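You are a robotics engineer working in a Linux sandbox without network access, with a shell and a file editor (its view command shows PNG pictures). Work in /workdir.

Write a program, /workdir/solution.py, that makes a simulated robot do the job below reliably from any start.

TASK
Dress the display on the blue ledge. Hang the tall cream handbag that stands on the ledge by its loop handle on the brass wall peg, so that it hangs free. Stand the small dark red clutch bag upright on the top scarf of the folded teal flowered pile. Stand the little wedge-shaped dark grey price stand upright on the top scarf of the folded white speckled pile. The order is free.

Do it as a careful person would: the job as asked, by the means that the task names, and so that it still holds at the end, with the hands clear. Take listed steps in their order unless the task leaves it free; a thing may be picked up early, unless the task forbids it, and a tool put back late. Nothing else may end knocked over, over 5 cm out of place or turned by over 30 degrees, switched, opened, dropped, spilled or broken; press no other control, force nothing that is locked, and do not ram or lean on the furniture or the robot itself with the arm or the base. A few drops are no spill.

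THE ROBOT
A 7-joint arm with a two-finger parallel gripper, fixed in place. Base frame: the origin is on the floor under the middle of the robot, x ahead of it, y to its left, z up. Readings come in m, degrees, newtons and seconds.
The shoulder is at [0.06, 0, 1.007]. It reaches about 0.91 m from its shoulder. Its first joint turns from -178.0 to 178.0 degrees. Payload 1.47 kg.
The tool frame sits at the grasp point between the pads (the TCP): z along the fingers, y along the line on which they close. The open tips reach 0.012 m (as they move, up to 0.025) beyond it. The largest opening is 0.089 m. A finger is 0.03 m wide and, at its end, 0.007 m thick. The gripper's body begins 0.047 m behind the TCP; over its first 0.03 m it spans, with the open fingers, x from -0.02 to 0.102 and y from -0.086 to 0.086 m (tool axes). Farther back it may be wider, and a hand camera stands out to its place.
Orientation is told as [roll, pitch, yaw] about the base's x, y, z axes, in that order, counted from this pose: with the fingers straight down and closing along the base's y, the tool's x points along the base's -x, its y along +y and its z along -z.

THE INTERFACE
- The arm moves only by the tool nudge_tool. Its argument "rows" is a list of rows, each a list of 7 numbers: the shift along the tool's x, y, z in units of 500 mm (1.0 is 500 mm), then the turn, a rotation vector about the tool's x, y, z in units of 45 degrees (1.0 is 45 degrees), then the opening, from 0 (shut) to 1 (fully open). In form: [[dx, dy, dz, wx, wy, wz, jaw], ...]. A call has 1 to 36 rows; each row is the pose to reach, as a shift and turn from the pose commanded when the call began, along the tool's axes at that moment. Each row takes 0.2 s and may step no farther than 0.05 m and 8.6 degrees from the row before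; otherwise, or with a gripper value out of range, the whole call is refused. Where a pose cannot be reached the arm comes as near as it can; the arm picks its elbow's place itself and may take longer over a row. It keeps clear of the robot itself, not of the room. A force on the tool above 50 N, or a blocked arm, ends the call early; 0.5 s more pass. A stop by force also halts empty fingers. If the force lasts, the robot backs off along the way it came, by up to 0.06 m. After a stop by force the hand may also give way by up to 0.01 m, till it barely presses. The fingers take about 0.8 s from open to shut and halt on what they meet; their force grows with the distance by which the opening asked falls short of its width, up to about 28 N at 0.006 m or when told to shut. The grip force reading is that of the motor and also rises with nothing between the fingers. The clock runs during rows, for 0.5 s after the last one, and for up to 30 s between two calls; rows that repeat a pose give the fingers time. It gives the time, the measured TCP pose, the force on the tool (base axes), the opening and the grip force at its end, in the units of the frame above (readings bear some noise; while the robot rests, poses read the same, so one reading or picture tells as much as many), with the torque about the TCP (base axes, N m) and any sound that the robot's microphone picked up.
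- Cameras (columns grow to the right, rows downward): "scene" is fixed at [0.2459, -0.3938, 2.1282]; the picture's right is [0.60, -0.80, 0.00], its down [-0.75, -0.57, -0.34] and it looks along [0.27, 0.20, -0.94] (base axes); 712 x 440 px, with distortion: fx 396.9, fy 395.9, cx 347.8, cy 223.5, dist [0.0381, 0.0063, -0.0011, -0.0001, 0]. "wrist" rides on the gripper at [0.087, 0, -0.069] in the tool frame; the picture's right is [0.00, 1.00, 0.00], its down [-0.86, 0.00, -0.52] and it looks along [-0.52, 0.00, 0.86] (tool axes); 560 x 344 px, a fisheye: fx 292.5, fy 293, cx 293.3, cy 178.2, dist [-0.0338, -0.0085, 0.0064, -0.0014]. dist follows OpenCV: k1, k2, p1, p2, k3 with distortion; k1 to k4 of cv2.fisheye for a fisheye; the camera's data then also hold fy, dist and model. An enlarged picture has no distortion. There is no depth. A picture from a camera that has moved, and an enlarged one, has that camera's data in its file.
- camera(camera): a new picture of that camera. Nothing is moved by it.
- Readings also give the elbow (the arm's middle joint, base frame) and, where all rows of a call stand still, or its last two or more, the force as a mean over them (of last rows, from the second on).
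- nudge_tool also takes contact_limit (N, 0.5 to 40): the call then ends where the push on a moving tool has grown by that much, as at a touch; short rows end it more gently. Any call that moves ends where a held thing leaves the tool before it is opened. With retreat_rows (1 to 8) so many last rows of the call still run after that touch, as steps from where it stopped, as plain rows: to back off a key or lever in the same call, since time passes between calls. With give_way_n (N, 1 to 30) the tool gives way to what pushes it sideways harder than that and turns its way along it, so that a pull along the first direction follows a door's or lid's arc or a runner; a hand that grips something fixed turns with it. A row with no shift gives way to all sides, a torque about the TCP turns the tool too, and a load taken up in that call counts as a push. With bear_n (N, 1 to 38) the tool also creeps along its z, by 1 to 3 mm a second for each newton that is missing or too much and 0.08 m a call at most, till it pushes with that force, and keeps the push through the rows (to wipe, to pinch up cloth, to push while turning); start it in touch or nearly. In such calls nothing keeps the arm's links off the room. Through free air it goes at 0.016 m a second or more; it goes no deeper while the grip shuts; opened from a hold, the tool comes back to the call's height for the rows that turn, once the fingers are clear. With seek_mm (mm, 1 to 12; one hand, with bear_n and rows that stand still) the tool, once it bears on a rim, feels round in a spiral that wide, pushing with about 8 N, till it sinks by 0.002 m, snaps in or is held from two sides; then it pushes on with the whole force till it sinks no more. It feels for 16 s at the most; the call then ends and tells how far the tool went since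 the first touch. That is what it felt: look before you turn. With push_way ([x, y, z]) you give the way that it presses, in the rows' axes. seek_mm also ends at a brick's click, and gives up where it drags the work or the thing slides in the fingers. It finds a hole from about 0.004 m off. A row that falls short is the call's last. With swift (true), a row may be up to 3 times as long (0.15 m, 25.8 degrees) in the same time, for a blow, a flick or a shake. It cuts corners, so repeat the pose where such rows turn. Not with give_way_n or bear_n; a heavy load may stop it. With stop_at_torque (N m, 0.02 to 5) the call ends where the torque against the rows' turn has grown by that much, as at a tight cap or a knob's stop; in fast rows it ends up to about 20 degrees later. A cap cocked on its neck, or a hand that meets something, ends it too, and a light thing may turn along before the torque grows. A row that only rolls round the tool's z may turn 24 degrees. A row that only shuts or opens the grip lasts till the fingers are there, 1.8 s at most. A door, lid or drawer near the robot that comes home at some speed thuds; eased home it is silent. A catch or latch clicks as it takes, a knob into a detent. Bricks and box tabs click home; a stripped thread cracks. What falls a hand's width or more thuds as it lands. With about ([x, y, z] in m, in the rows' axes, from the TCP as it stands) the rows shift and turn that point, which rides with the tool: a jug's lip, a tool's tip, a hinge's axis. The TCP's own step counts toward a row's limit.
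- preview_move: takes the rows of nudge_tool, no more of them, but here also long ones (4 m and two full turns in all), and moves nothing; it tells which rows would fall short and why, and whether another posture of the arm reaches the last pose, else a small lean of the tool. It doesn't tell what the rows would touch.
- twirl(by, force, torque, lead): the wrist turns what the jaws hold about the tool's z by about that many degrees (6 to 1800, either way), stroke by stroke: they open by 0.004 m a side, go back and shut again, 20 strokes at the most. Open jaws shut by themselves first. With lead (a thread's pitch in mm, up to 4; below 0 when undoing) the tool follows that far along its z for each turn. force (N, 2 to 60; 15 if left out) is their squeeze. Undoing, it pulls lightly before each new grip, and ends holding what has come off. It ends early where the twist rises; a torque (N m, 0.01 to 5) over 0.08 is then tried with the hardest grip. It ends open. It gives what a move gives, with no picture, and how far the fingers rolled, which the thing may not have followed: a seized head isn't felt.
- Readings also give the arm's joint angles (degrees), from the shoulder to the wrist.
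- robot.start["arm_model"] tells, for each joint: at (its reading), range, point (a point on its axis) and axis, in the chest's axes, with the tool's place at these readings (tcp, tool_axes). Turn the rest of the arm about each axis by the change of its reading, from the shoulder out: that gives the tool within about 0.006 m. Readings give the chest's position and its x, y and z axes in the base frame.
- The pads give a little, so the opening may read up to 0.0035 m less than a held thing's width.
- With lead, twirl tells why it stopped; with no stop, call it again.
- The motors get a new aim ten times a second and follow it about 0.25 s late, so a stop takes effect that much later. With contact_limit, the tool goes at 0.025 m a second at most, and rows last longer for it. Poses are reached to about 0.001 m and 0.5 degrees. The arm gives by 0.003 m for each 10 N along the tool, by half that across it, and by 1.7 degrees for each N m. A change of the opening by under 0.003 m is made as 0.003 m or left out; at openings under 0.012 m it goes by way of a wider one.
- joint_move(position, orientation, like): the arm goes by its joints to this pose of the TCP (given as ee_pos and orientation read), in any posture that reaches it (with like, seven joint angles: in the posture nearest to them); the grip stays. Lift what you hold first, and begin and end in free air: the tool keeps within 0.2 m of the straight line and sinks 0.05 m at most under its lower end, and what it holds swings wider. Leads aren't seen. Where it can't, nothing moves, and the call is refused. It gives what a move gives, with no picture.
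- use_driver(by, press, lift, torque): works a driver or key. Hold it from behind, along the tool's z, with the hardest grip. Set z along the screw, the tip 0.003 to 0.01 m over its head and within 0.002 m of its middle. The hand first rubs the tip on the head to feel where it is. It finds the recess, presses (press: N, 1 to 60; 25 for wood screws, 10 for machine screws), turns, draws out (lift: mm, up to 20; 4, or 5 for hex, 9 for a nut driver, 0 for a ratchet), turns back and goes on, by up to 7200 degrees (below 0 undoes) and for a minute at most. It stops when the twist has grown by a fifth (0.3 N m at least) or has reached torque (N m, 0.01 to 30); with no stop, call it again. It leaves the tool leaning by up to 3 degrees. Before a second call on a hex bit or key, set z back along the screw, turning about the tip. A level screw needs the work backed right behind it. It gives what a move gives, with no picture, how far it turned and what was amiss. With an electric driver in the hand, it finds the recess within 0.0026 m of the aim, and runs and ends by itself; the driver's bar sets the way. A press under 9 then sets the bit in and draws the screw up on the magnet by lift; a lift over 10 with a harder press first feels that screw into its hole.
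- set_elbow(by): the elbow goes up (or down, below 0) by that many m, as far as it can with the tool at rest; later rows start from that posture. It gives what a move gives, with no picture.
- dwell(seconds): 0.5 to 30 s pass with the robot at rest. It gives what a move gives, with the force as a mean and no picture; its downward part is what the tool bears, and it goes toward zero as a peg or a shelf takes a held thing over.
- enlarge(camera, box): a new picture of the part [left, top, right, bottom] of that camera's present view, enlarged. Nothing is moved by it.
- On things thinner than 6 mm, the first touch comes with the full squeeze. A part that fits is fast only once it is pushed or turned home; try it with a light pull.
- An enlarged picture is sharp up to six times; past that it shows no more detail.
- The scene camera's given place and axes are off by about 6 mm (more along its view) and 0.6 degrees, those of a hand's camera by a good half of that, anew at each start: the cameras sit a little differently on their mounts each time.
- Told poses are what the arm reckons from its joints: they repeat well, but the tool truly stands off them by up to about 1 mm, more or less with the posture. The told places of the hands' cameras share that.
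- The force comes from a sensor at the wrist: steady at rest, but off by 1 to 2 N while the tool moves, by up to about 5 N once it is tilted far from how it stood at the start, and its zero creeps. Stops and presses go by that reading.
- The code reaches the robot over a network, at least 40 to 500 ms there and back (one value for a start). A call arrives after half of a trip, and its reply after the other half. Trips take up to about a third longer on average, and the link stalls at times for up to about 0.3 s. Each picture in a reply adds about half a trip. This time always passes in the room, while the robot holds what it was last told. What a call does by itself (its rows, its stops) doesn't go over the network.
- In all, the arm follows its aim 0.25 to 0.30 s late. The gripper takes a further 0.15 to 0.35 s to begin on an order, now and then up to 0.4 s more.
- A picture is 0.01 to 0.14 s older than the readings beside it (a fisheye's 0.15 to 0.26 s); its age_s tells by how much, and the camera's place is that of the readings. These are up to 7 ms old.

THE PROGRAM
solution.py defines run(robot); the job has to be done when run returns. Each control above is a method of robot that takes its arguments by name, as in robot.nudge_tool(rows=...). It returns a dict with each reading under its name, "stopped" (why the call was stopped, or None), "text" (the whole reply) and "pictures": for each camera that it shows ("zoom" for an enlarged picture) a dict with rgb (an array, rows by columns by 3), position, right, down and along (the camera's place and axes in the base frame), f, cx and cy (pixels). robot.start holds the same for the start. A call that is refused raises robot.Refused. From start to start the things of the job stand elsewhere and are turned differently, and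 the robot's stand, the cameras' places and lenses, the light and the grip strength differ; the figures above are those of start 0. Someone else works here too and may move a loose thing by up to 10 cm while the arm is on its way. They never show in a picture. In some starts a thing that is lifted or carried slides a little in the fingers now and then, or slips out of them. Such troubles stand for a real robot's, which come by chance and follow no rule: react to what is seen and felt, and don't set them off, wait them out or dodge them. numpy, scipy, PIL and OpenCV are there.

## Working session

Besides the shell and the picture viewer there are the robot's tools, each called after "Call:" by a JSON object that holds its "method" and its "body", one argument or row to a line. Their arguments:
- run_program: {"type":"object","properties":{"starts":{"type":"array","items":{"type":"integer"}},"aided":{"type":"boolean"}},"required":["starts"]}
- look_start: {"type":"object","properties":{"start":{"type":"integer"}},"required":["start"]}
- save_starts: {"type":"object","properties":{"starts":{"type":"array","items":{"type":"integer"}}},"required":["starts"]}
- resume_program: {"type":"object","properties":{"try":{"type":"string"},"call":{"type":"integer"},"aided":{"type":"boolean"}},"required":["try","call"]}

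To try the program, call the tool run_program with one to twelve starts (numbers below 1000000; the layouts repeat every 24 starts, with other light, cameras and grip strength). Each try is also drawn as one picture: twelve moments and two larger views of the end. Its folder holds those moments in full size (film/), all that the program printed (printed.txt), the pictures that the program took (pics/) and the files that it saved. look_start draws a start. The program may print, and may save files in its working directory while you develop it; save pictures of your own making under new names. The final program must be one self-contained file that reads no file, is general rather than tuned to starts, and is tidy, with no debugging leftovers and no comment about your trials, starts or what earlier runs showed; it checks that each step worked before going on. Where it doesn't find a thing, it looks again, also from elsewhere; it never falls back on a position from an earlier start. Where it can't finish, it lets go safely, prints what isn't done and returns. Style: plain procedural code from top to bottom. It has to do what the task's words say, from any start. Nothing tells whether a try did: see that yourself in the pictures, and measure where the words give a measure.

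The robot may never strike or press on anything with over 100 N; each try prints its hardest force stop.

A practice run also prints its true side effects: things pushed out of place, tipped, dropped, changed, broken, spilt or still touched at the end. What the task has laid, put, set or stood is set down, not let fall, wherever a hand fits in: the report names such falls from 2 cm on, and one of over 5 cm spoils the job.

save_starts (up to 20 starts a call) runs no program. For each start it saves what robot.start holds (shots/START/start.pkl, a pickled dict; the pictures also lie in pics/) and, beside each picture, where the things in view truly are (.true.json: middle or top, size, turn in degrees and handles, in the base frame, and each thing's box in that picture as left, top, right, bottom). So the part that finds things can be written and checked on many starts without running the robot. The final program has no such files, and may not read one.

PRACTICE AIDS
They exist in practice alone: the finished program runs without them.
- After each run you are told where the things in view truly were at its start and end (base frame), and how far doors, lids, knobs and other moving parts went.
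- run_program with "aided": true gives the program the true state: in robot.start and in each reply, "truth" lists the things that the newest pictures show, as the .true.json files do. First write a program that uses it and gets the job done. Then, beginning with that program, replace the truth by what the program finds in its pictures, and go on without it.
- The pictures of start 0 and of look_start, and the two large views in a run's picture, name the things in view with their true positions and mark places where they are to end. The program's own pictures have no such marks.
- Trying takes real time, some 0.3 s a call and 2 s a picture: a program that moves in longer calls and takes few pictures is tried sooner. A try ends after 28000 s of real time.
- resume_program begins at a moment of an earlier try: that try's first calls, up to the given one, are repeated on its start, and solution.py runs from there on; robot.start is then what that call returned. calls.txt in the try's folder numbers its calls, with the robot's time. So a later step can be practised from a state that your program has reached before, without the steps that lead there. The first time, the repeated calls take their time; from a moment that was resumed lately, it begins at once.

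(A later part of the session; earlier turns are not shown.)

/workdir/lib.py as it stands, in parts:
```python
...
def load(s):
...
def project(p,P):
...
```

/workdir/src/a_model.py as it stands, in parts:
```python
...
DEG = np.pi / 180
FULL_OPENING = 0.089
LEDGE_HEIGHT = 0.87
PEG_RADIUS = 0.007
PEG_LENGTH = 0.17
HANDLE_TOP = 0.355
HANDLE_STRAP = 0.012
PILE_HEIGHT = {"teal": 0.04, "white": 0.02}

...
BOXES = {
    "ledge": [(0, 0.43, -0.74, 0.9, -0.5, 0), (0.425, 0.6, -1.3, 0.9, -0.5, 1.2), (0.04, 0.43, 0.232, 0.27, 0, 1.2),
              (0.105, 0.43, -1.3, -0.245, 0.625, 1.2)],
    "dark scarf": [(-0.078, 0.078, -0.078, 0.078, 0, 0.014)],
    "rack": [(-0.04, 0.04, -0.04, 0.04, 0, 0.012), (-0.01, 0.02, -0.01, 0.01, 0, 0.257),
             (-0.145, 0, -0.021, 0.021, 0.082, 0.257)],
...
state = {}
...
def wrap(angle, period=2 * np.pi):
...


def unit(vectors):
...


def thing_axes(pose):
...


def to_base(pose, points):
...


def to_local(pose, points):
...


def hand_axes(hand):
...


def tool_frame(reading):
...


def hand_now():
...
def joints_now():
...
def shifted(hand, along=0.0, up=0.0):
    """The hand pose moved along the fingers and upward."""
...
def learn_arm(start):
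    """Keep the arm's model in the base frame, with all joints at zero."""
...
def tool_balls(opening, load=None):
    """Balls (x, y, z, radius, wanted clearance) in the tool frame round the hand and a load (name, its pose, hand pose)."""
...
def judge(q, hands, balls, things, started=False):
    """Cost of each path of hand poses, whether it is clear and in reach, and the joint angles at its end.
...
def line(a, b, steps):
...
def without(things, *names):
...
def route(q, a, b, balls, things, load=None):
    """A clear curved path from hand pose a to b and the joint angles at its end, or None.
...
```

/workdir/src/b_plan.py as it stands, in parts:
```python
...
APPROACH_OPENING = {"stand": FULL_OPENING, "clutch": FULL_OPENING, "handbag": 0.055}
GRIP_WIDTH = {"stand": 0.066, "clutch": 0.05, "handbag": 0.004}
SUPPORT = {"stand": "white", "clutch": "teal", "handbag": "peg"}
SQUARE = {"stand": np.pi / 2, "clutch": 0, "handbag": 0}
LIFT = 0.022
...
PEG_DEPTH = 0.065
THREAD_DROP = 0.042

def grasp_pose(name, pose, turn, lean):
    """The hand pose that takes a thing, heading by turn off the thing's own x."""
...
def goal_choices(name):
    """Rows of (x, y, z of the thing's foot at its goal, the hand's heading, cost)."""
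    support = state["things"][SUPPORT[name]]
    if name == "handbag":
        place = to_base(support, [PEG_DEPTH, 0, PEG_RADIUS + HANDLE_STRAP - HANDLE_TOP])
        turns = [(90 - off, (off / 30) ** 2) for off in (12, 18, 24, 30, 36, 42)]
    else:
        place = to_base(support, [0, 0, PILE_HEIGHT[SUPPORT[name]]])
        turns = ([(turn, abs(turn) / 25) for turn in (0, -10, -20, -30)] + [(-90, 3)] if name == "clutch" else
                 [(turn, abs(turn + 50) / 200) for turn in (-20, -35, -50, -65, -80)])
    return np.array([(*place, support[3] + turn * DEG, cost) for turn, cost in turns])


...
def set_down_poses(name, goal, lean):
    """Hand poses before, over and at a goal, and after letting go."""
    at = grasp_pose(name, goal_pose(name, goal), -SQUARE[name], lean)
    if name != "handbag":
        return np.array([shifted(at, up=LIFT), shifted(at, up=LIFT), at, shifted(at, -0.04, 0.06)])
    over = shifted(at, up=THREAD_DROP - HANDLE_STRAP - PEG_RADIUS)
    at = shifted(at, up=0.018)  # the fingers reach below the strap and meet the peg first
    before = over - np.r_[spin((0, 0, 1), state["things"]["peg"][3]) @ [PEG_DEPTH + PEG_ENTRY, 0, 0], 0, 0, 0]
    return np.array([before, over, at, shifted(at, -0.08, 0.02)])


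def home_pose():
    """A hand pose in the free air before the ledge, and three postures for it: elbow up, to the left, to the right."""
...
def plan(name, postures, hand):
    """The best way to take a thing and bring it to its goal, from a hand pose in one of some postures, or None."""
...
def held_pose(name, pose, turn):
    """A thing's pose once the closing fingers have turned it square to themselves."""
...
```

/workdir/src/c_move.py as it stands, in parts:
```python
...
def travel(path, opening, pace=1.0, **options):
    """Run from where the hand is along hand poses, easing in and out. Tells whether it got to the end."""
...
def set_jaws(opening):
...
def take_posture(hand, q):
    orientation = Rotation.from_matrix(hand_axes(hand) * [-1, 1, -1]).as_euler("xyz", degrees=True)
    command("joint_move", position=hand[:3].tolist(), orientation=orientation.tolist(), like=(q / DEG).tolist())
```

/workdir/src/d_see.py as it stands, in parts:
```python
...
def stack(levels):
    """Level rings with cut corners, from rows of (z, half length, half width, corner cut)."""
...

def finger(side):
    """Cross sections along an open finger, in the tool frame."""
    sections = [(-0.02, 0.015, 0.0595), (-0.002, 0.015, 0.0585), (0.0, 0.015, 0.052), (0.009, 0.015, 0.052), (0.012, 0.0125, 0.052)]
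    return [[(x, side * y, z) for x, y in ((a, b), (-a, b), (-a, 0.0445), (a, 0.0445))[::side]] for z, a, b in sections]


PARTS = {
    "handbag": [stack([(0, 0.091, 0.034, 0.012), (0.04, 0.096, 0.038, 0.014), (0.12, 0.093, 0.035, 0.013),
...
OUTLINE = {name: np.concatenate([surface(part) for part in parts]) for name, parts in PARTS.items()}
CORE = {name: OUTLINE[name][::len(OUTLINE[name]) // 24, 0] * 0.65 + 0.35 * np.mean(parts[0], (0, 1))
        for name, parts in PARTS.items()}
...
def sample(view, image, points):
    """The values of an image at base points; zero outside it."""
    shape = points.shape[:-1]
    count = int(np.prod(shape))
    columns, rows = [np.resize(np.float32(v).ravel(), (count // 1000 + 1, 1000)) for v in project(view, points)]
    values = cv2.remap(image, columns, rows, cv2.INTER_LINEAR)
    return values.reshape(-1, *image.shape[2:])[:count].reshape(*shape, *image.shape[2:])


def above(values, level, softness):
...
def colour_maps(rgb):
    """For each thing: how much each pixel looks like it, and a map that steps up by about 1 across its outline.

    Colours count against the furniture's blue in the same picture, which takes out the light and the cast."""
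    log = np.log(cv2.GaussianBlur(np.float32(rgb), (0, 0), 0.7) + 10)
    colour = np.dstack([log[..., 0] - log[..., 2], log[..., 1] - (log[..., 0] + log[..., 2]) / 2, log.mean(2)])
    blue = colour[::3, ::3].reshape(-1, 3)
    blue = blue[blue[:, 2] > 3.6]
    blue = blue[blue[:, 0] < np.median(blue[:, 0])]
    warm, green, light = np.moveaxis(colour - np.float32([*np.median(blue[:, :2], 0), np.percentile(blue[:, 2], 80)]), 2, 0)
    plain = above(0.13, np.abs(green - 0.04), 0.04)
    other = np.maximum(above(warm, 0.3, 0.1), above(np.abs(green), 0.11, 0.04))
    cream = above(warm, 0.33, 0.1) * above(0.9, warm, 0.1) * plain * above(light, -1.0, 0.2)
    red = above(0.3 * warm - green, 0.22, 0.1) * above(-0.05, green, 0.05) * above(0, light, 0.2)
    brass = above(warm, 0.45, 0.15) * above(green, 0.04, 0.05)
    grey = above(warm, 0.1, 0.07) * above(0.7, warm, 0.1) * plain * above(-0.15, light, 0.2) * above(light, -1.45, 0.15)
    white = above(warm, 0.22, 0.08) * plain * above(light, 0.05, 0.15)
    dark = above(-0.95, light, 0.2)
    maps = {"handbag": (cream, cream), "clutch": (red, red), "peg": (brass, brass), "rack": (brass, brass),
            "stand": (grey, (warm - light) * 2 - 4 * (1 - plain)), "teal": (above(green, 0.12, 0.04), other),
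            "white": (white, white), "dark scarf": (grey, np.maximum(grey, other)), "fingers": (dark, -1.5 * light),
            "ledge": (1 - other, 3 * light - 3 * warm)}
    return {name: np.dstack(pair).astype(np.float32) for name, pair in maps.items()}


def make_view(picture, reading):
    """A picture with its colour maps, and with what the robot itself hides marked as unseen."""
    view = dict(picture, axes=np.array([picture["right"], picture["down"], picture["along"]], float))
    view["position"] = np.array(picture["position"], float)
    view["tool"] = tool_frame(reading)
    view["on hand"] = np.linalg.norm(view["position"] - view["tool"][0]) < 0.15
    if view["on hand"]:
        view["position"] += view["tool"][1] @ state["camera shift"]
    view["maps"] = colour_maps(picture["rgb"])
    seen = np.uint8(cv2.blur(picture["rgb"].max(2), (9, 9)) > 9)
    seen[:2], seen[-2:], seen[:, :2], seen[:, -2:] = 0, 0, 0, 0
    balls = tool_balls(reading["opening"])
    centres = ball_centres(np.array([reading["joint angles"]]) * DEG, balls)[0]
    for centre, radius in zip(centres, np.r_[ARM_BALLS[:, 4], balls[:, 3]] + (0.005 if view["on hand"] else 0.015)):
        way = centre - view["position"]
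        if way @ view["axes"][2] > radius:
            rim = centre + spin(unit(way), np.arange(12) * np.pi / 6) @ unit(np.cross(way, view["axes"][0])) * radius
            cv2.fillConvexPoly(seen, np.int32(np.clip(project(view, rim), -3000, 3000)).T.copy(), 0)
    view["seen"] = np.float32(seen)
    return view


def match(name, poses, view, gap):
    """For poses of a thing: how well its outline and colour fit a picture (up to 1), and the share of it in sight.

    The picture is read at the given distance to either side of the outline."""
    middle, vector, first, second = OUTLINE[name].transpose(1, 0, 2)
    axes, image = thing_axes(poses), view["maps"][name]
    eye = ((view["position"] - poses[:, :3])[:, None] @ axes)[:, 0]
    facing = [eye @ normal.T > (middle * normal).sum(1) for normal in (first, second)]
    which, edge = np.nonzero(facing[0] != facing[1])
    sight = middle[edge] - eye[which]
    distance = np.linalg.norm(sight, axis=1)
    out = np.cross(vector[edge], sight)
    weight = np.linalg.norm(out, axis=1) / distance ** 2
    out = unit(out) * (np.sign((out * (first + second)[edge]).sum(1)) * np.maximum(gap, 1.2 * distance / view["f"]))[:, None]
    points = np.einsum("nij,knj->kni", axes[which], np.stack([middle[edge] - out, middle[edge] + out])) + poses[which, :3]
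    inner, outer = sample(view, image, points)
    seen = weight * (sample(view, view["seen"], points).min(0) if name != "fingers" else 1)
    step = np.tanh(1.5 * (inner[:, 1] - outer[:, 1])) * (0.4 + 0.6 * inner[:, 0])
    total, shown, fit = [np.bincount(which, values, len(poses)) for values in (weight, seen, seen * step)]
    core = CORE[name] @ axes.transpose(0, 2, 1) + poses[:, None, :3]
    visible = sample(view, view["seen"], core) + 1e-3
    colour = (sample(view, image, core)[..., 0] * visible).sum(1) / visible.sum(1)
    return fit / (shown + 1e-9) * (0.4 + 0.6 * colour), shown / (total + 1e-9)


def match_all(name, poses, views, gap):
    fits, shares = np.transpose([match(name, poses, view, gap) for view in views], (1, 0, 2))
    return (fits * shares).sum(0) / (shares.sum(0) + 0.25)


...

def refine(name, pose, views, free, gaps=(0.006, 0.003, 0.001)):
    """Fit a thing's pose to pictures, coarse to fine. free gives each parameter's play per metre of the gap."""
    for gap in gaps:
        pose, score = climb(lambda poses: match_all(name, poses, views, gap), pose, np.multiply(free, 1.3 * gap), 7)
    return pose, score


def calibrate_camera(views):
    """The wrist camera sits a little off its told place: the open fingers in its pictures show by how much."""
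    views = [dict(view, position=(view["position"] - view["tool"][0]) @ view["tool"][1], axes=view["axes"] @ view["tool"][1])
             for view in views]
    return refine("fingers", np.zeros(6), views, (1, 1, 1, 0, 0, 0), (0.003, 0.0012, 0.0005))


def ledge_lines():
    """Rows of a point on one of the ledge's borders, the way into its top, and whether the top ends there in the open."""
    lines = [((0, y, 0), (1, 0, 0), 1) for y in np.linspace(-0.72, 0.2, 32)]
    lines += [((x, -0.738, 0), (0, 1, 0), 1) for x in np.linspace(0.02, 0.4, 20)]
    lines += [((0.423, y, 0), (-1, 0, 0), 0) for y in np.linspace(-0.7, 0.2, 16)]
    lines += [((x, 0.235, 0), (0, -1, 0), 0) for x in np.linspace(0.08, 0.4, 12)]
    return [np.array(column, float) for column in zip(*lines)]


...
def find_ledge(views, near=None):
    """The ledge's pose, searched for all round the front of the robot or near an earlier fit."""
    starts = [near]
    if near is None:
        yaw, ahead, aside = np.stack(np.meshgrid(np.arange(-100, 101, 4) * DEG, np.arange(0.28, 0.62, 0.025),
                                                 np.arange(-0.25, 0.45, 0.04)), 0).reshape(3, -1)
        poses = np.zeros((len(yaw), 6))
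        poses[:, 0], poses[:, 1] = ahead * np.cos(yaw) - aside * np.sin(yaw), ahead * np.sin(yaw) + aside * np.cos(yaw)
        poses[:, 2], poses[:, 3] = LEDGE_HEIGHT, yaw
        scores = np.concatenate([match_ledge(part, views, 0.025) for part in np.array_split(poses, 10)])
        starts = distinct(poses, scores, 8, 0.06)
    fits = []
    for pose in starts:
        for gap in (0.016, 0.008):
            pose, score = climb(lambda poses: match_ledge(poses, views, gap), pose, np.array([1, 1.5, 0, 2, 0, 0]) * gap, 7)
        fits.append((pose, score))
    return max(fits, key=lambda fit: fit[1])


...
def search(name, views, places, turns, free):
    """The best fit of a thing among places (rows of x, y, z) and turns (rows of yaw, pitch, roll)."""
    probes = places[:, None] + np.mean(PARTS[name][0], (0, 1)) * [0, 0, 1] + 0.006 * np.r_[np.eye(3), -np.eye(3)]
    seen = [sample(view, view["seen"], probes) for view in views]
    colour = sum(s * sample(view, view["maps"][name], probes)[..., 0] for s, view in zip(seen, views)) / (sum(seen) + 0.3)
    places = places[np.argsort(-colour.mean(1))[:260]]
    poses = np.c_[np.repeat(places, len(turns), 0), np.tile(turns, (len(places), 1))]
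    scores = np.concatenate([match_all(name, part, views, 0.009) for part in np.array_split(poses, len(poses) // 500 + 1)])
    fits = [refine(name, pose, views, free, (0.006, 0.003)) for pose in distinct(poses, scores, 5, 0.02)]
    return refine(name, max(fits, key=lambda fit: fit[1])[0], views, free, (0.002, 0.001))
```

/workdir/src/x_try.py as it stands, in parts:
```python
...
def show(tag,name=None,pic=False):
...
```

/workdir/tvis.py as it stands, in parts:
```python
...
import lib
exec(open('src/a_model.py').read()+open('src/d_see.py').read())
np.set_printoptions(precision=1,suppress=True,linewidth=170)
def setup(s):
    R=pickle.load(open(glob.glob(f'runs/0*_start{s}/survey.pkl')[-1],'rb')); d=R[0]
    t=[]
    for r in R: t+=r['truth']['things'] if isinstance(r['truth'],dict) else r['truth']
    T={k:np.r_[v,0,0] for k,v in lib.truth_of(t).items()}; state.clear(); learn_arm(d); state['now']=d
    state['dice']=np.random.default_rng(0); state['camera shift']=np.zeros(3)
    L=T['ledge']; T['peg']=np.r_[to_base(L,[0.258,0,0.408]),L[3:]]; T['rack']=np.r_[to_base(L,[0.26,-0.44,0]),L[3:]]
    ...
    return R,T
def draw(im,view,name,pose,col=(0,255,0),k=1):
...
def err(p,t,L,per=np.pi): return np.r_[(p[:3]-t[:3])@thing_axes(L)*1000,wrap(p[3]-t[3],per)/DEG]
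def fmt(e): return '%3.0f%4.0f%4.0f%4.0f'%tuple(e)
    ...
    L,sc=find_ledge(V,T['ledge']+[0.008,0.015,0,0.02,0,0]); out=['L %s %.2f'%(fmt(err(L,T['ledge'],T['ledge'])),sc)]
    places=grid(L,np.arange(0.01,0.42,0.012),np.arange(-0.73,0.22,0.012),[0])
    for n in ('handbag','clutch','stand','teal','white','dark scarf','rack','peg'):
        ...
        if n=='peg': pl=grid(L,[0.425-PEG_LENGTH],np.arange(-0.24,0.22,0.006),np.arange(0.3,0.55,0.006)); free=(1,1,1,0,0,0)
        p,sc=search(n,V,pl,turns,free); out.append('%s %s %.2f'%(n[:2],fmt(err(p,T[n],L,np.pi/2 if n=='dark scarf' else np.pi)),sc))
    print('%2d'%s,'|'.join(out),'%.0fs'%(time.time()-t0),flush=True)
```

View /workdir/v/a.png

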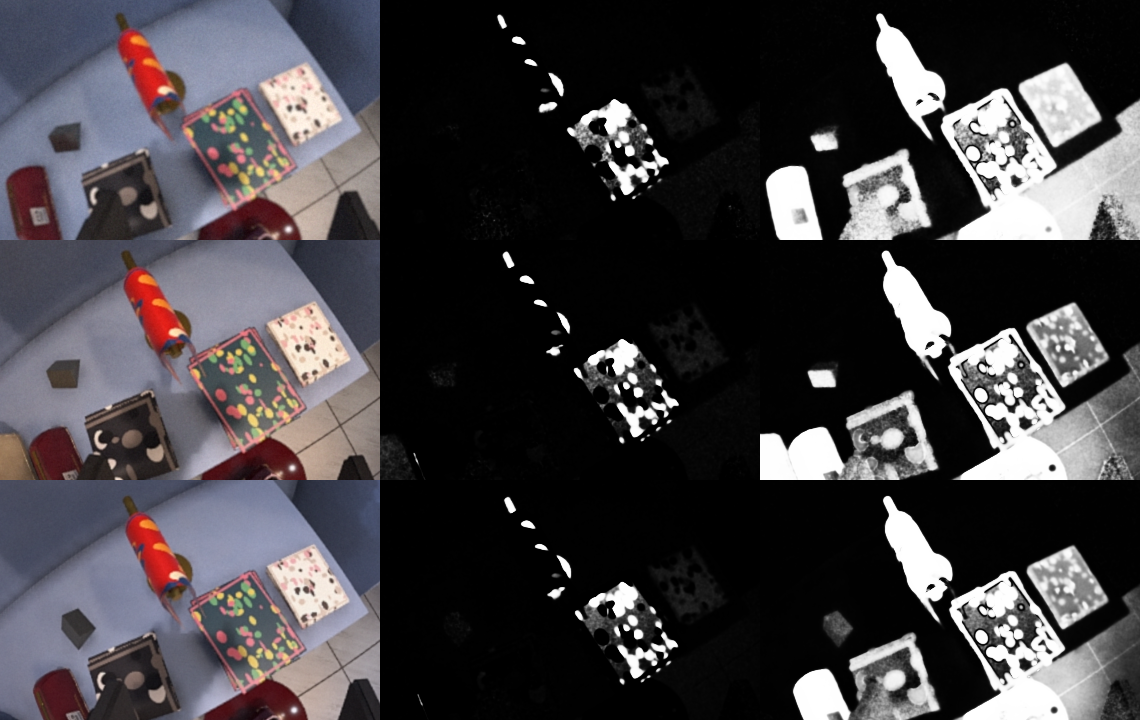

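```bash
cd /workdir && python3 - <<'E'
s=open('src/d_see.py').read()
a=s.index('def finger(side):'); b=s.index('PARTS = {')
s=s[:a]+'''def finger(side):
    """Cross sections along the end of an open finger, in the tool frame."""
    sections = [(-0.022, 0.015, 0.053), (0.001, 0.015, 0.053), (0.009, 0.015, 0.0515), (0.012, 0.0125, 0.0515)]
    return [[(x, side * y, z) for x, y in ((a, b), (-a, b), (-a, 0.0445), (a, 0.0445))[::side]] for z, a, b in sections]


'''+s[b:]
s=s.replace('''    dark = above(-0.95, light, 0.2)
''','''    teal = np.minimum(cv2.GaussianBlur(above(green, 0.12, 0.04), (0, 0), 6) * 4, 1)
    flowered = cv2.morphologyEx(above(np.abs(green - 0.02), 0.11, 0.04), cv2.MORPH_CLOSE, np.ones((9, 9), np.uint8))
''').replace('''"teal": (above(green, 0.12, 0.04), other),''','''"teal": (teal, flowered),''').replace('''(dark, -1.5 * light)''','''(plain, -1.5 * light)''')
a=s.index('def make_view'); b=s.index('    view["maps"] = colour_maps')
s=s[:a]+'''def mount(view):
    """Put a wrist picture's camera where it truly sits on the hand."""
    axes, fault = view["tool"][1], state["camera fault"]
    view["position"] = view["told"][0] + axes @ fault[:3]
    view["axes"] = view["told"][1] @ Rotation.from_rotvec(axes @ fault[3:]).as_matrix().T


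def make_view(picture, reading):
    """A picture with its colour maps, and with what the robot itself hides marked as unseen."""
    view = dict(picture, position=np.array(picture["position"]), tool=tool_frame(reading),
                axes=np.array([picture["right"], picture["down"], picture["along"]]))
    view["told"] = view["position"], view["axes"]
    view["on hand"] = np.linalg.norm(view["position"] - view["tool"][0]) < 0.15
    if view["on hand"]:
        mount(view)
'''+s[b:]
a=s.index('def match(name'); b=s.index('def match_all')
s=s[:a]+'''def silhouette(name, poses, view):
    """Points on a thing's outline as a camera sees it: their pose's number, place, way outward, length and pixel size."""
    middle, vector, first, second = OUTLINE[name].transpose(1, 0, 2)
    axes = thing_axes(poses)
    eye = ((view["position"] - poses[:, :3])[:, None] @ axes)[:, 0]
    facing = [eye @ normal.T > (middle * normal).sum(1) for normal in (first, second)]
    which, edge = np.nonzero(facing[0] != facing[1])
    sight = middle[edge] - eye[which]
    distance = np.linalg.norm(sight, axis=1)
    out = np.cross(vector[edge], sight)
    length = np.linalg.norm(out, axis=1) / distance ** 2 * view["f"]
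    out = unit(out) * np.sign((out * (first + second)[edge]).sum(1, keepdims=True))
    points, out = np.einsum("nij,knj->kni", axes[which], np.stack([middle[edge], out]))
    return which, points + poses[which, :3], out, length, distance / view["f"]


def match(name, poses, view, gap):
    """For poses of a thing: how well its outline and colour fit a picture (up to 1), and the share of it in sight.

    The picture is read at the given distance to either side of the outline."""
    image = view["maps"][name]
    which, points, out, length, pixel = silhouette(name, poses, view)
    points = points + np.multiply.outer([-1, 1], out * np.maximum(gap, 2 * pixel)[:, None])
    inner, outer = sample(view, image, points)
    seen = length * sample(view, view["seen"], points).min(0)
    step = np.tanh(1.5 * (inner[:, 1] - outer[:, 1])) * (0.4 + 0.6 * inner[:, 0])
    total, shown, fit = [np.bincount(which, values, len(poses)) for values in (length, seen, seen * step)]
    core = CORE[name] @ thing_axes(poses).transpose(0, 2, 1) + poses[:, None, :3]
    visible = sample(view, view["seen"], core) + 1e-3
    colour = (sample(view, image, core)[..., 0] * visible).sum(1) / visible.sum(1)
    return fit / (shown + 1e-9) * (0.4 + 0.6 * colour), shown / (total + 1e-9)


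'''+s[b:]
a=s.index('def calibrate_camera'); b=s.index('def ledge_lines')
s=s[:a]+'''def edge_offsets(name, pose, view, reach):
    """How a thing's edges in a picture lie off its outline, looked for up to reach pixels away.

    Gives the offsets in pixels, their weights, and their rates of change with the pose and with the camera's fault."""
    _, points, out, length, pixel = silhouette(name, pose[None], view)
    shifts = np.linspace(-reach - 1, reach + 1, 25)
    probes = points + np.multiply.outer(shifts, out * pixel[:, None])
    steps = -np.gradient(sample(view, view["maps"][name], probes)[..., 1], shifts, axis=0)
    peaks = np.maximum(steps - 0.6 * steps.max(0), 0) + 1e-9
    offsets = shifts @ peaks / peaks.sum(0)
    weights = np.sqrt(length) * np.clip(4 * steps.max(0) - 0.25, 0, 1) / (1 + (2 * offsets / reach) ** 4)
    if name != "fingers":
        weights *= sample(view, view["seen"], probes).min(0)
    moves = np.array([to_base(pose + 1e-5 * change, to_local(pose, points)) - points for change in np.eye(6)]) / 1e-5
    by_camera = -np.c_[out @ view["tool"][1], np.cross(points - view["position"], out) @ view["tool"][1]]
    return offsets, weights, (moves * out).sum(2).T / pixel[:, None], by_camera / pixel[:, None]


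def adjust(poses, views, free, calibrate=False):
    """Move things' poses till their outlines lie on the edges in wrist pictures; free tells which parameters may move.

    To calibrate, the camera's fault is fitted along with them, and the open fingers count as a known thing."""
    poses = dict(poses)
    for reach in (7, 5, 4, 3, 3, 3):
        play = np.r_[np.repeat([0.003, 0.006], 3) * calibrate, np.ravel([free[name] for name in poses]) * 0.01]
        normal, pull = np.eye(len(play)), np.zeros(len(play))
        pull[:6] = -state["camera fault"] / (play[:6] + 1e-9) * calibrate
        for view in views:
            fingers = np.r_[view["tool"][0], Rotation.from_matrix(view["tool"][1]).as_euler("ZYX")]
            for k, (name, pose) in enumerate(list(poses.items()) + [("fingers", fingers)] * calibrate):
                offsets, weights, by_pose, by_camera = edge_offsets(name, pose, view, reach)
                rates = np.zeros((len(offsets), len(play) + 6))
                rates[:, :6], rates[:, 6 * k + 6:6 * k + 12] = by_camera, by_pose
                rates = rates[:, :-6] * play
                normal += 0.1 * (rates.T * weights) @ rates
                pull += 0.1 * (rates.T * weights) @ offsets
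        change = (np.linalg.solve(normal, pull) * play).reshape(-1, 6)
        state["camera fault"] = state["camera fault"] + change[0]
        poses = {name: pose + step for (name, pose), step in zip(poses.items(), change[1:])}
        for view in views:
            mount(view)
    return poses


'''+s[b:]
s=s.replace('''    return refine(name, max(fits, key=lambda fit: fit[1])[0], views, free, (0.002, 0.001))
''','''    return max(fits, key=lambda fit: fit[1])
''').replace("gaps=(0.006, 0.003, 0.001)","gaps=(0.006, 0.003)").replace("views, free, (0.006, 0.003)) for","views, free) for")
s=s.replace('''    count = int(np.prod(shape))
''','''    count = int(np.prod(shape))
''')
open('src/d_see.py','w').write(s)
t=open('tvis.py').read()
t=t.replace("state['camera shift']=np.zeros(3)","state['camera fault']=np.zeros(6)")
t=t.replace("""        p,sc=search(n,V,pl,turns,free); out.append('%s %s %.2f'%(n[:2],fmt(err(p,T[n],L,np.pi/2 if n=='dark scarf' else np.pi)),sc))
""","""        P[n],S[n]=search(n,V,pl,turns,free); F[n]=free
    pickle.dump((L,P,S,F),open(f'v/fit{s}.pkl','wb'))
    A=adjust({n:P[n] for n in('handbag','clutch','stand','teal','white','peg')},V,F,True)
    out+=['%s %s %.2f'%(n[:2],fmt(err(A.get(n,P[n]),T[n],L)),S[n]) for n in P]
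""").replace("    places=grid","    P,S,F={},{},{}\n    places=grid").replace("'|'.join(out),","'|'.join(out),state['camera fault']*1000,")
open('tvis.py','w').write(t)
E
export OMP_NUM_THREADS=1; (python3 tvis.py 0 2 25 27 28 29 30 > v/p1.txt 2>&1 &  python3 tvis.py 31 32 33 34 35 36 37 > v/p2.txt 2>&1; wait); cat v/p1.txt v/p2.txt
```

```text
 0 L  -1   3   0   0 0.64|ha   0   1   0   1 0.55|cl  -0   2   0   1 0.50|st   0   3   0   1 0.58|te   7   8   0  -0 0.19|wh   3   0   0   0 0.56|da  -4  -1   0  -9 0.28|ra  -5  10   0   0 0.28|pe   2   4  -1   0 0.36 [-0.4  1.2  0.5  1.6 -5.9 -6.3] 6s
 2 L  20   4   0   0 0.50|ha   0  -0   0  -2 0.55|cl  -0   1   0   0 0.59|st  -0   0   0   1 0.80|te   4   3   0  -2 0.22|wh  -1  -2   0  -1 0.48|da  -6   3   0  -8 0.33|ra  -9   9   0   0 0.33|pe  -4   1   1   0 0.51 [ 1.3  2.2  0.2 -5.4 -2.  -2.1] 6s
25 L   5 -13   0  -0 0.59|ha   3   3   0  -2 0.42|cl   2   1   0  -0 0.58|st   3   0   0   0 0.46|te   5   1   0  -2 0.31|wh   2  -4   0  -1 0.54|da  -3  -6   0  -8 0.43|ra  -6  -2   0  -0 0.31|pe   0   3   4  -0 0.49 [-4.4 -0.1  4.9  1.2 -0.7  0.4] 6s
27 L  -9  -5   0   1 0.67|ha  -7  -2   0   0 0.36|cl  -2   1   0  -0 0.52|st   2   2   0   1 0.62|te   4   1   0  -2 0.26|wh   1  -4   0  -0 0.50|da  -9  -2   0  -7 0.42|ra -10   5   0   1 0.33|pe  -5   3   4   1 0.52 [ 1.8 -0.   1.5 -4.6  2.8  1.2] 6s
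28 L  -5  -7   0  -0 0.63|ha  -2   0   0  -1 0.43|cl   0  -0   0   0 0.42|st   1  -0   0   1 0.61|te   4   1   0  -2 0.23|wh   0  -6   0   1 0.43|da  -8  -1   0  -8 0.34|ra  -4  -4   0  -0 0.38|pe  -5   2   3  -0 0.45 [-2.3  0.4  3.3 -6.6  6.6 -3.6] 6s
29 L   0   1   0   0 0.56|ha  -1  -2   0   1 0.55|cl  -0   0   0  -0 0.51|st  -0   2   0   2 0.61|te   7   7   0   0 0.24|wh   2   0   0  -1 0.48|da   2  -2   0  -7 0.28|ra  -3  13   0   0 0.32|pe  -0   3  -2   0 0.46 [ -1.    1.3   0.5  -2.3 -11.2   0. ] 6s
30 L  -8  -1   0  -0 0.64|ha  -1  -2   0  -0 0.47|cl  -1  -2   0  -0 0.48|st  -1  -2   0   1 0.73|te   4   2   0  -1 0.20|wh  -1  -6   0   0 0.45|da  -9  -4   0  -9 0.34|ra -12   6   0  -0 0.37|pe  -1   0   0  -0 0.52 [ 2.  -0.5 -1.9 -4.4  4.9 -6.2] 6s
31 L   1   3   0  -0 0.60|ha   1  -0   0  -2 0.52|cl  -1  -0   0  -0 0.52|st  -2   1   0   2 0.61|te   5   5   0  -1 0.22|wh  -0  -2   0   1 0.50|da  -4   0   0 -10 0.28|ra  -6  11   0  -0 0.29|pe   0   1  -2  -0 0.35 [-0.   1.7  1.6 -4.6 -9.  -4.2] 6s
32 L   4  -2   0  -1 0.63|ha   1   1   0  -2 0.60|cl   0  -0   0   0 0.62|st   1   0   0  -0 0.66|te   5   3   0  -1 0.26|wh   1  -3   0  -1 0.48|da  -1  -4   0  -8 0.37|ra  -3   2   0  -1 0.34|pe  -2   1   1  -1 0.47 [-0.   0.2  0.7 -0.8 -9.6 -2.3] 6s
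33 L   1  -4   0  -0 0.58|ha   4   3   0   3 0.51|cl   1   0   0   0 0.62|st   1  -0   0  -0 0.75|te   6  -0   0  -1 0.28|wh   3  -6   0  -2 0.55|da   0  -4   0  -9 0.34|ra  -6   6   0  -0 0.31|pe   1   2   4  -0 0.41 [ 0.2 -1.4  0.9 -2.7 -9.3 -5.4] 6s
34 L   5  -5   0   1 0.59|ha   2   1   0  -1 0.43|cl   1  -1   0  -0 0.60|st   1  -1   0  -1 0.47|te   5   1   0  -2 0.27|wh   1  -5   0   0 0.49|da   3  -4   0  -8 0.33|ra  -3   7   0   1 0.31|pe   0   1   1   1 0.54 [-2.1 -1.1 -0.5 -4.2 -8.6  0.3] 6s
35 L  -5 -11   0   0 0.60|ha  -1  -1   0   1 0.48|cl  -1  -0   0   0 0.58|st  -1  -0   0  -0 0.75|te   4   3   0  -1 0.20|wh  -1   2   0   1 0.47|da  -6  -8   0  -9 0.32|ra  -1  -5   0   0 0.32|pe  -1   2  -0   0 0.46 [ 0.4 -0.9 -0.4  2.1 -0.5  6. ] 6s
36 L   1  -3   0  -0 0.60|ha   0  -1   0   1 0.53|cl  -0  -0   0   0 0.59|st   0   0   0  -0 0.61|te   6   3   0  -2 0.26|wh   2  -2   0   0 0.51|da  -2  -2   0  -7 0.32|ra  -7   7   0  -0 0.34|pe  -1   2  -1  -0 0.44 [ 0.1  2.2  0.4  2.5 -6.1 -5.6] 6s
37 L  -6  -8   0   0 0.63|ha  -0   0   0   1 0.46|cl  -1   1   0  -0 0.56|st  -1   0   0  -0 0.84|te   2   2   0  -2 0.31|wh  -2  -1   0   0 0.55|da  -7  -5   0  -8 0.44|ra   0  -9   0   0 0.33|pe  -2   1   2   0 0.53 [-1.4  0.1  4.3 -0.9 -0.5  5. ] 6s
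```

```bash
cd /workdir && cat > t1.py <<'E'
from tvis import *
tiles=[]
for s,ks in ((27,(4,5,3)),(33,(4,5,3))):
    R,T=setup(s); V=[make_view(r['pictures']['wrist'],r) for r in R]; L,P,S,F=pickle.load(open(f'v/fit{s}.pkl','rb'))
    A=adjust({n:P[n] for n in('handbag','clutch','stand','teal','white','peg')},V,F,True)
    for k in ks:
        v=V[k]; im=cv2.resize(v['rgb'][:,:,::-1],None,fx=2.4,fy=2.4,interpolation=cv2.INTER_CUBIC)
        for n in('handbag','clutch','stand'): draw(im,v,n,T[n],k=2.4)
        u,w=project(v,to_base(T['handbag'],[0,0,0.22])); im=cv2.copyMakeBorder(im,300,300,300,300,0)
        u,w=int(u*2.4)+300,int(w*2.4)+300; tiles.append(im[w-200:w+200,u-170:u+230])
cv2.imwrite('v/a.png',np.vstack([np.hstack(tiles[:3]),np.hstack(tiles[3:])]))
E
python3 t1.py
```

```text
(no output)
```

View /workdir/v/a.png

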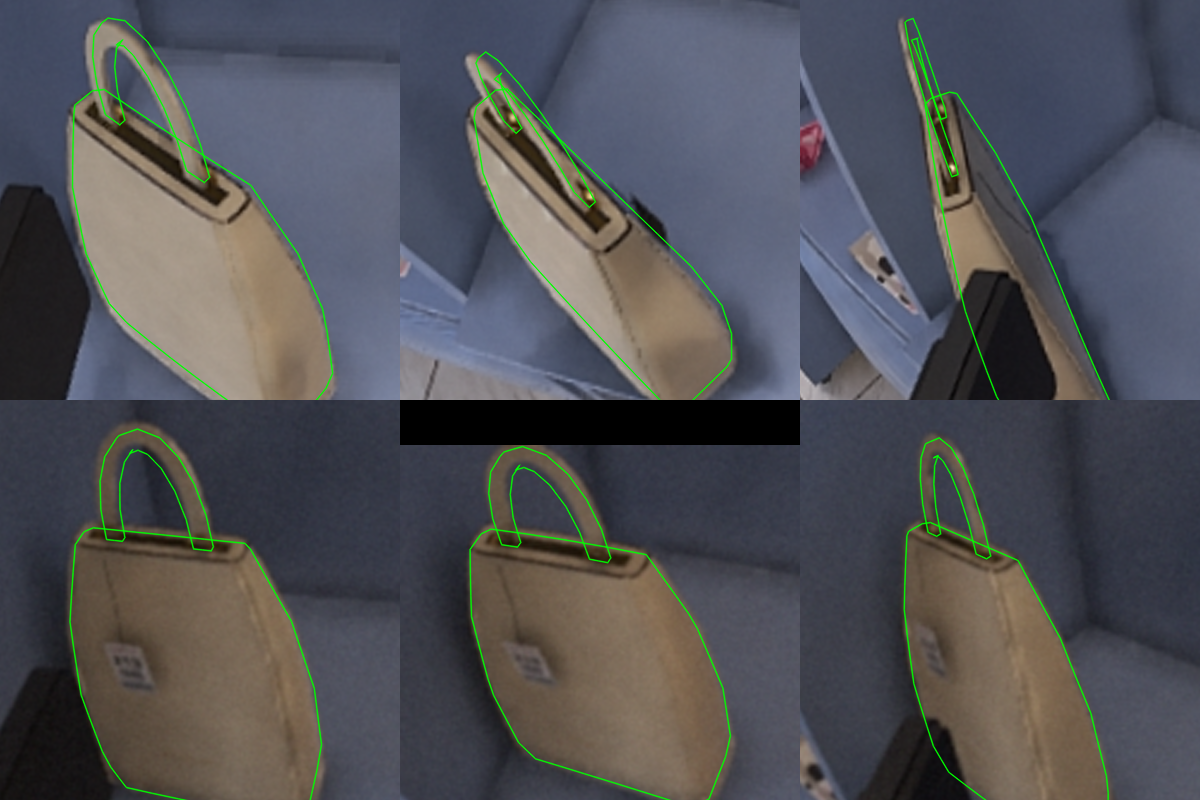

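```bash
cd /workdir && cat > src/e_job.py <<'E'


# ---------------------------------------------------------------- finding the things

# Hand poses for pictures, in the ledge's frame: (x, y, z, heading, lean in degrees).
SURVEY = [(0.0, -0.44, 0.4, -30, 42), (0.03, -0.2, 0.42, -5, 48), (-0.02, -0.22, 0.42, 30, 85), (-0.08, -0.02, 0.45, 5, 80),
          (-0.06, -0.06, 0.46, 15, 48)]
STANDING = (1, 1, 0, 12, 0, 0)
FREE = {"rack": (1, 1, 0, 0, 0, 0), "peg": (1, 1, 1, 0, 0, 0)}
GOOD_FIT = {"handbag": 0.22, "clutch": 0.25, "stand": 0.28, "teal": 0.1, "white": 0.25, "dark scarf": 0.15, "rack": 0.15, "peg": 0.2}


def look():
    return make_view(state["robot"].camera(camera="wrist")["pictures"]["wrist"], state["now"])


def grid(pose, xs, ys, zs):
    return to_base(pose, np.stack(np.meshgrid(xs, ys, zs), -1).reshape(-1, 3))


def resting_places(name):
    """Where a thing's foot may be: on the ledge, on a scarf or under the peg."""
    things = state["things"]
    if name == "peg":
        return grid(things["ledge"], [0.425 - PEG_LENGTH], np.arange(-0.24, 0.22, 0.006), np.arange(0.3, 0.55, 0.006))
    places = grid(things["ledge"], np.arange(0.01, 0.42, 0.012), np.arange(-0.73, 0.22, 0.012), [0])
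    if name not in SUPPORT:
        return places
    for scarf in [scarf for scarf in PILE_HEIGHT if scarf in things]:
        inside = (np.abs(to_local(things[scarf], places)[:, :2]) < BOXES[scarf][0][1:4:2]).all(1)
        places[inside, 2] += PILE_HEIGHT[scarf]
    if name == "handbag" and "peg" in things:
        places = np.vstack([places, grid(things["peg"], np.arange(0, 0.14, 0.01), [0], [HANGING])])
    return places


def find(name, views, near=None):
    """A thing's pose in some pictures, anywhere or near a pose, or None."""
    places = resting_places(name)
    if near is not None:
        places = places[np.linalg.norm(places - near[:3], axis=1) < 0.13]
    turns = state["things"]["ledge"][None, 3:] if name in FREE else np.outer(np.arange(12) * 15 * DEG, [1, 0, 0])
    pose, fit = search(name, views, places, turns, FREE.get(name, STANDING))
    return pose if fit > GOOD_FIT[name] else None


def survey():
    """Look the ledge over from several sides and bring the things' poses up to date. Returns the names not seen."""
    things, views = state["things"], []
    for x, y, z, heading, lean in SURVEY:
        hand = np.r_[to_base(things["ledge"], [x, y, z]), things["ledge"][3] + heading * DEG, lean * DEG, 0]
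        if go(hand + state["dice"].uniform(-0.015, 0.015, 6) * [1, 1, 0.5, 4, 4, 0], FULL_OPENING):
            views.append(look())
    first = "peg" not in things
    if first:
        views += state["start views"]
        things["ledge"] = find_ledge(views, things["ledge"])[0]
    covered = [SUPPORT[name] for name in SUPPORT if name in things and over_support(name)]
    names = [name for name in ("peg", "rack") if name not in things]
    names += [name for name in ("teal", "white", "dark scarf", *SUPPORT) if name not in covered]
    found = {}
    for name in names:
        pose = find(name, views)
        if pose is not None:
            things[name] = found[name] = pose
    sharp = {name: pose for name, pose in found.items() if name not in ("rack", "dark scarf")}
    things.update(adjust(sharp, views, {name: FREE.get(name, STANDING) for name in sharp}, first))
    return [name for name in names if name not in found]


def over_support(name):
    things = state["things"]
    return SUPPORT[name] in things and np.linalg.norm(things[name][:2] - things[SUPPORT[name]][:2]) < 0.13


def in_place(name):
    """Whether a thing was last seen upright at its goal."""
    things = state["things"]
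    if name not in things or SUPPORT[name] not in things or thing_axes(things[name])[2, 2] < np.cos(12 * DEG):
        return False
    x, y, z = to_local(things[SUPPORT[name]], things[name][:3])
    if name == "handbag":
        return x > 0.015 and abs(y) < 0.03 and abs(z - HANGING) < 0.02
    return abs(x) < 0.032 and abs(y) < 0.028 and abs(z - PILE_HEIGHT[SUPPORT[name]]) < 0.008


# ---------------------------------------------------------------- handling

def go(hand, opening):
    """Bring the empty hand to a pose through free air, edging out of a tight spot if need be."""
    for _ in range(4):
        way = route(joints_now(), hand_now(), hand, tool_balls(opening), state["things"])
        if way and travel(way[0], opening):
            return True
        edge_out(opening)
    return False


def edge_out(opening):
    """A short guarded step in the direction that gains the most room."""
    steps = state["dice"].uniform(-0.04, 0.04, (200, 6)) * [1, 1, 1, 4, 3, 0]
    paths = line(hand_now(), hand_now() + steps, 5)
    travel(paths[np.argmin(judge(joints_now(), paths, tool_balls(opening), state["things"], True)[0])], opening, 0.4, contact_limit=4)


def holding(name):
    return HELD_OPENING[name][0] < state["now"]["opening"] < HELD_OPENING[name][1]


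def pick_up(name, way):
    """Go to a thing, check its pose from close by and grip it. Returns the load, or None."""
    things, opening, (turn, lean, back, up, _) = state["things"], APPROACH_OPENING[name], way["choice"]
    if not travel(way["path"], opening):
        return None
    view = look()
    pose = find(name, [view], things[name])
    if pose is None:
        return None
    pose = adjust({name: pose}, [view], {name: STANDING})[name]
    pose[3] = things[name][3] + wrap(pose[3] - things[name][3], np.pi)
    things[name] = pose
    grasp = grasp_pose(name, pose, turn, lean)
    before = shifted(grasp, -back, up)
    if np.linalg.norm(before[:3] - hand_now()[:3]) > 0.02 or abs(before[3] - hand_now()[3]) > 15 * DEG:
        return None
    travel([before], opening, 0.4)
    if travel([grasp], opening, contact_limit=5):
        set_jaws(0)
        if holding(name):
            return name, held_pose(name, pose, turn), grasp
        set_jaws(opening)
    travel([before], opening, 0.4)
    return None


def carry(load, hand):
    """Bring a load to a hand pose. Tells whether it got there, still held."""
    name = load[0]
    for _ in range(4):
        way = route(joints_now(), hand_now(), hand, tool_balls(GRIP_WIDTH[name], load), without(state["things"], name), load)
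        if way is None:
            return False
        if travel(way[0], 0, 0.45):
            return holding(name)
        set_jaws(0)
        if not holding(name):
            return False
    return False


def lower(name, depth):
    """Lower a load till something bears it. Tells whether that happened."""
    target = shifted(hand_now(), up=-depth)
    while not travel([target], 0, 0.3, contact_limit=3.5) and holding(name):
        if "left the tool" not in (state["now"]["stopped"] or ""):
            return True
    return False


def thread(before, over):
    """Pass the handle's loop over the peg and lower it onto it, trying to either side if it meets the tip."""
    for aside in (0, 0.008, -0.008):
        offset = np.r_[thing_axes(state["things"]["peg"])[:, 1] * aside, 0, 0, 0]
        travel([before + offset], 0, 0.3)
        if holding("handbag") and travel([over + offset], 0, contact_limit=3):
            if lower("handbag", THREAD_DROP):
                return True
            if holding("handbag"):
                travel([over + offset], 0, 0.3)
        if not holding("handbag"):
            return False
        travel([before + offset], 0, 0.3)
    return False


def load_pose(load):
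    """Where a load is now, if it has stayed put in the fingers."""
    _, pose, grasp = load
    hand = hand_now()
    turn = hand_axes(hand) @ hand_axes(grasp).T
    return np.r_[hand[:3] + turn @ (pose[:3] - grasp[:3]), Rotation.from_matrix(turn @ thing_axes(pose)).as_euler("ZYX")]


def let_go(load):
    """Open the fingers as far as needed and draw the hand back."""
    name = load[0]
    state["things"][name] = load_pose(load)
    opening = min(state["now"]["opening"] + 0.028, FULL_OPENING)
    if not holding(name):  # it slipped out and lies somewhere below
        state["things"][name][2], opening = LEDGE_HEIGHT, 0
    set_jaws(opening)
    travel([shifted(hand_now(), *RETREAT[name])], opening, 0.4)


def move_to_goal(name, way):
    """Take a thing to its goal; if that fails, it is put back where it stood."""
    load = pick_up(name, way)
    if load is None:
        return
    poses = set_down_poses(name, way["goal"], load[2][4])
    lifted = shifted(load[2], up=LIFT)
    travel([lifted], 0, 0.3)
    there = holding(name) and carry(load, poses[0])
    if there:
        there = thread(*poses[:2]) if name == "handbag" else lower(name, LIFT + 0.05)
    if not there and holding(name):
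        carry(load, lifted)
        lower(name, 0.15)
    let_go(load)


def run(robot):
    start = robot.start
    state.clear()
    state.update({"robot": robot, "now": start, "dice": np.random.default_rng(0), "camera fault": np.zeros(6)})
    learn_arm(start)
    views = [make_view(start["pictures"][camera], start) for camera in ("wrist", "scene")]
    state["start views"] = views[:1]
    state["things"] = {"robot": np.zeros(6), "ledge": find_ledge(views)[0]}
    home, postures = home_pose()
    go(home, FULL_OPENING)

    todo, idle = list(SUPPORT), 0
    for rounds_left in range(14, -1, -1):
        unseen = survey()
        todo = [name for name in SUPPORT if name in unseen or not in_place(name)]
        go(home, FULL_OPENING)
        if not todo or not rounds_left or idle == 3:
            break
        idle += 1
        for name in [name for name in todo if not {name, SUPPORT[name]} & set(unseen)]:
            way = plan(name, postures, home)
            if way:
                idle = 0
                take_posture(home, postures[way["posture"]])
                move_to_goal(name, way)
                go(home, state["now"]["opening"])
                take_posture(home, postures[0])
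                break
    print("Not done: " + ", ".join(todo) if todo else "The display is dressed.")
E
python3 - <<'E'
s=open('/workdir/src/b_plan.py').read()
s=s.replace('SUPPORT = {','HELD_OPENING = {"stand": (0.045, 0.078), "clutch": (0.012, 0.075), "handbag": (0.003, 0.02)}\nRETREAT = {"stand": (-0.04, 0.06), "clutch": (-0.04, 0.06), "handbag": (-0.08, 0.02)}\nSUPPORT = {')
s=s.replace('"handbag": 0.004}','"handbag": 0.008}')
s=s.replace('THREAD_DROP = 0.042','THREAD_DROP = 0.044\nHANGING = PEG_RADIUS + HANDLE_STRAP - HANDLE_TOP').replace("[PEG_DEPTH, 0, PEG_RADIUS + HANDLE_STRAP - HANDLE_TOP]","[PEG_DEPTH, 0, HANGING]")
s=s.replace("at, shifted(at, -0.04, 0.06)]","at, shifted(at, *RETREAT[name])]").replace("at, shifted(at, -0.08, 0.02)]","at, shifted(at, *RETREAT[name])]")
open('/workdir/src/b_plan.py','w').write(s)
s=open('/workdir/src/a_model.py').read()
s=s.replace('PILE_HEIGHT = {"teal": 0.04, "white": 0.02}','PILE_HEIGHT = {"dark scarf": 0.004, "teal": 0.04, "white": 0.02}')
open('/workdir/src/a_model.py','w').write(s)
s=open('/workdir/src/c_move.py').read()
s=s.replace('''    command("joint_move", position=hand[:3].tolist(), orientation=orientation.tolist(), like=(q / DEG).tolist())
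''','''    if np.abs(joints_now() - q).max() > 4 * DEG:
        try:
            command("joint_move", position=hand[:3].tolist(), orientation=orientation.tolist(), like=(q / DEG).tolist())
        except state["robot"].Refused:
            return False
    return np.abs(joints_now() - q).max() < 12 * DEG
''')
open('/workdir/src/c_move.py','w').write(s)
E
cat > src/x_log.py <<'E'


import pickle as _pk, time as _tm
_F = open("log.txt", "w"); _T = {}; _V = []
def _log(*a): print("%6.1f" % state["now"]["clock"], *a, file=_F, flush=True)
def _p(p):
    L = state["things"]["ledge"]
    return "None" if p is None else "(%.3f %.3f %.3f|%.0f %.0f %.0f)" % (*to_local(L, p[:3]), wrap(p[3] - L[3]) / DEG, p[4] / DEG, p[5] / DEG)
def _truth(r):
    t = r.get("truth") or []
    for a in (t["things"] if isinstance(t, dict) else t):
        k = {"handbag": "handbag", "clutch bag": "clutch", "price stand": "stand"}.get(a["name"])
        if a["name"] == "folded scarf": k = "fs%.3f/%.2f" % (a["size"][0], a["centre"][2])
        if k:
            v = (a["centre"], a["yaw"], a["tilt"])
            if k not in _T or np.abs(np.subtract(_T[k][0], v[0])).max() > 0.0025 or abs(_T[k][2] - v[2]) > 2 or abs(_T[k][1] - v[1]) > 3:
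                if k in _T or k in SUPPORT: _log("      TRUE", k, np.round(to_local(state["things"]["ledge"], v[0]), 3).tolist(), round(wrap(v[1] * DEG - state["things"]["ledge"][3]) / DEG), v[2])
                _T[k] = v
_command = command
def command(control, **k):
    r = _command(control, **k)
    snd = [l for l in r["text"].split("\n") if "sound" in l or "hear" in l]
    if r["stopped"] or snd or state.get("verbose"):
        _log("   ", control[:5], _p(hand_now()), "F", r["ft_force"], "op", r["opening"], (r["stopped"] or "")[:60], *snd)
    _truth(r)
    return r
def look():
    z = state["robot"].camera(camera="wrist"); _truth(z)
    _V.append({**state["now"], **z, "fault": state["camera fault"], "things": dict(state["things"])})
    return make_view(z["pictures"]["wrist"], state["now"])
def _wrap(f, show, verbose=None):
    g = globals()[f]
    def h(*a, **k):
        t0 = _tm.process_time()
        if verbose: state["verbose"] = True
        r = g(*a, **k)
        if verbose: state["verbose"] = False
        s = show(r, *a)
        if s: _log(f, s, "[%.0fs]" % (_tm.process_time() - t0) if _tm.process_time() - t0 > 3 else "")
        return r
    globals()[f] = h
_wrap("search", lambda r, n, v, *a: "%s %s %.2f" % (n, _p(r[0]), r[1]) if n in SUPPORT or r[1] < 1.3 * GOOD_FIT[n] else "")
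_wrap("survey", lambda r: "unseen %s " % r + " ".join(n + _p(state["things"].get(n)) for n in SUPPORT))
_wrap("plan", lambda r, n, *a: "%s %s" % (n, r and "posture %d turn %.0f lean %.0f up %.2f heading %.0f cost %.1f" % (r["posture"], *r["choice"][:2] / DEG, r["choice"][3], (r["goal"][3] - state["things"]["ledge"][3]) / DEG, r["cost"])))
_wrap("pick_up", lambda r, n, *a: "%s %s %s op %s" % (n, bool(r), _p(state["things"][n]), state["now"]["opening"]))
_wrap("carry", lambda r, *a: "%s op %s" % (r, state["now"]["opening"]))
_wrap("thread", lambda r, *a: str(r))
_wrap("lower", lambda r, *a: str(r))
_wrap("edge_out", lambda r, *a: _p(hand_now()))
_wrap("route", lambda r, q, a, b, *c: "" if r else "NONE %s %s" % (_p(a), _p(b)))
_wrap("take_posture", lambda r, *a: "" if r else "FAILED")
_wrap("move_to_goal", lambda r, *a: "end", True)
_run = run
def run(robot):
    try: _run(robot)
    finally:
        _pk.dump({"start": robot.start, "views": _V, "things": state["things"], "fault": state["camera fault"]}, open("views.pkl", "wb"))
E
cat > build.sh <<'E'
#!/bin/bash
cd /workdir; cat src/a_model.py src/b_plan.py src/c_move.py src/d_see.py src/e_job.py > solution.py
[ "$1" = final ] || cat src/x_log.py >> solution.py
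python3 -m py_compile solution.py && wc -l solution.py
E
chmod +x build.sh; ./build.sh
```

```text
1045 solution.py
```

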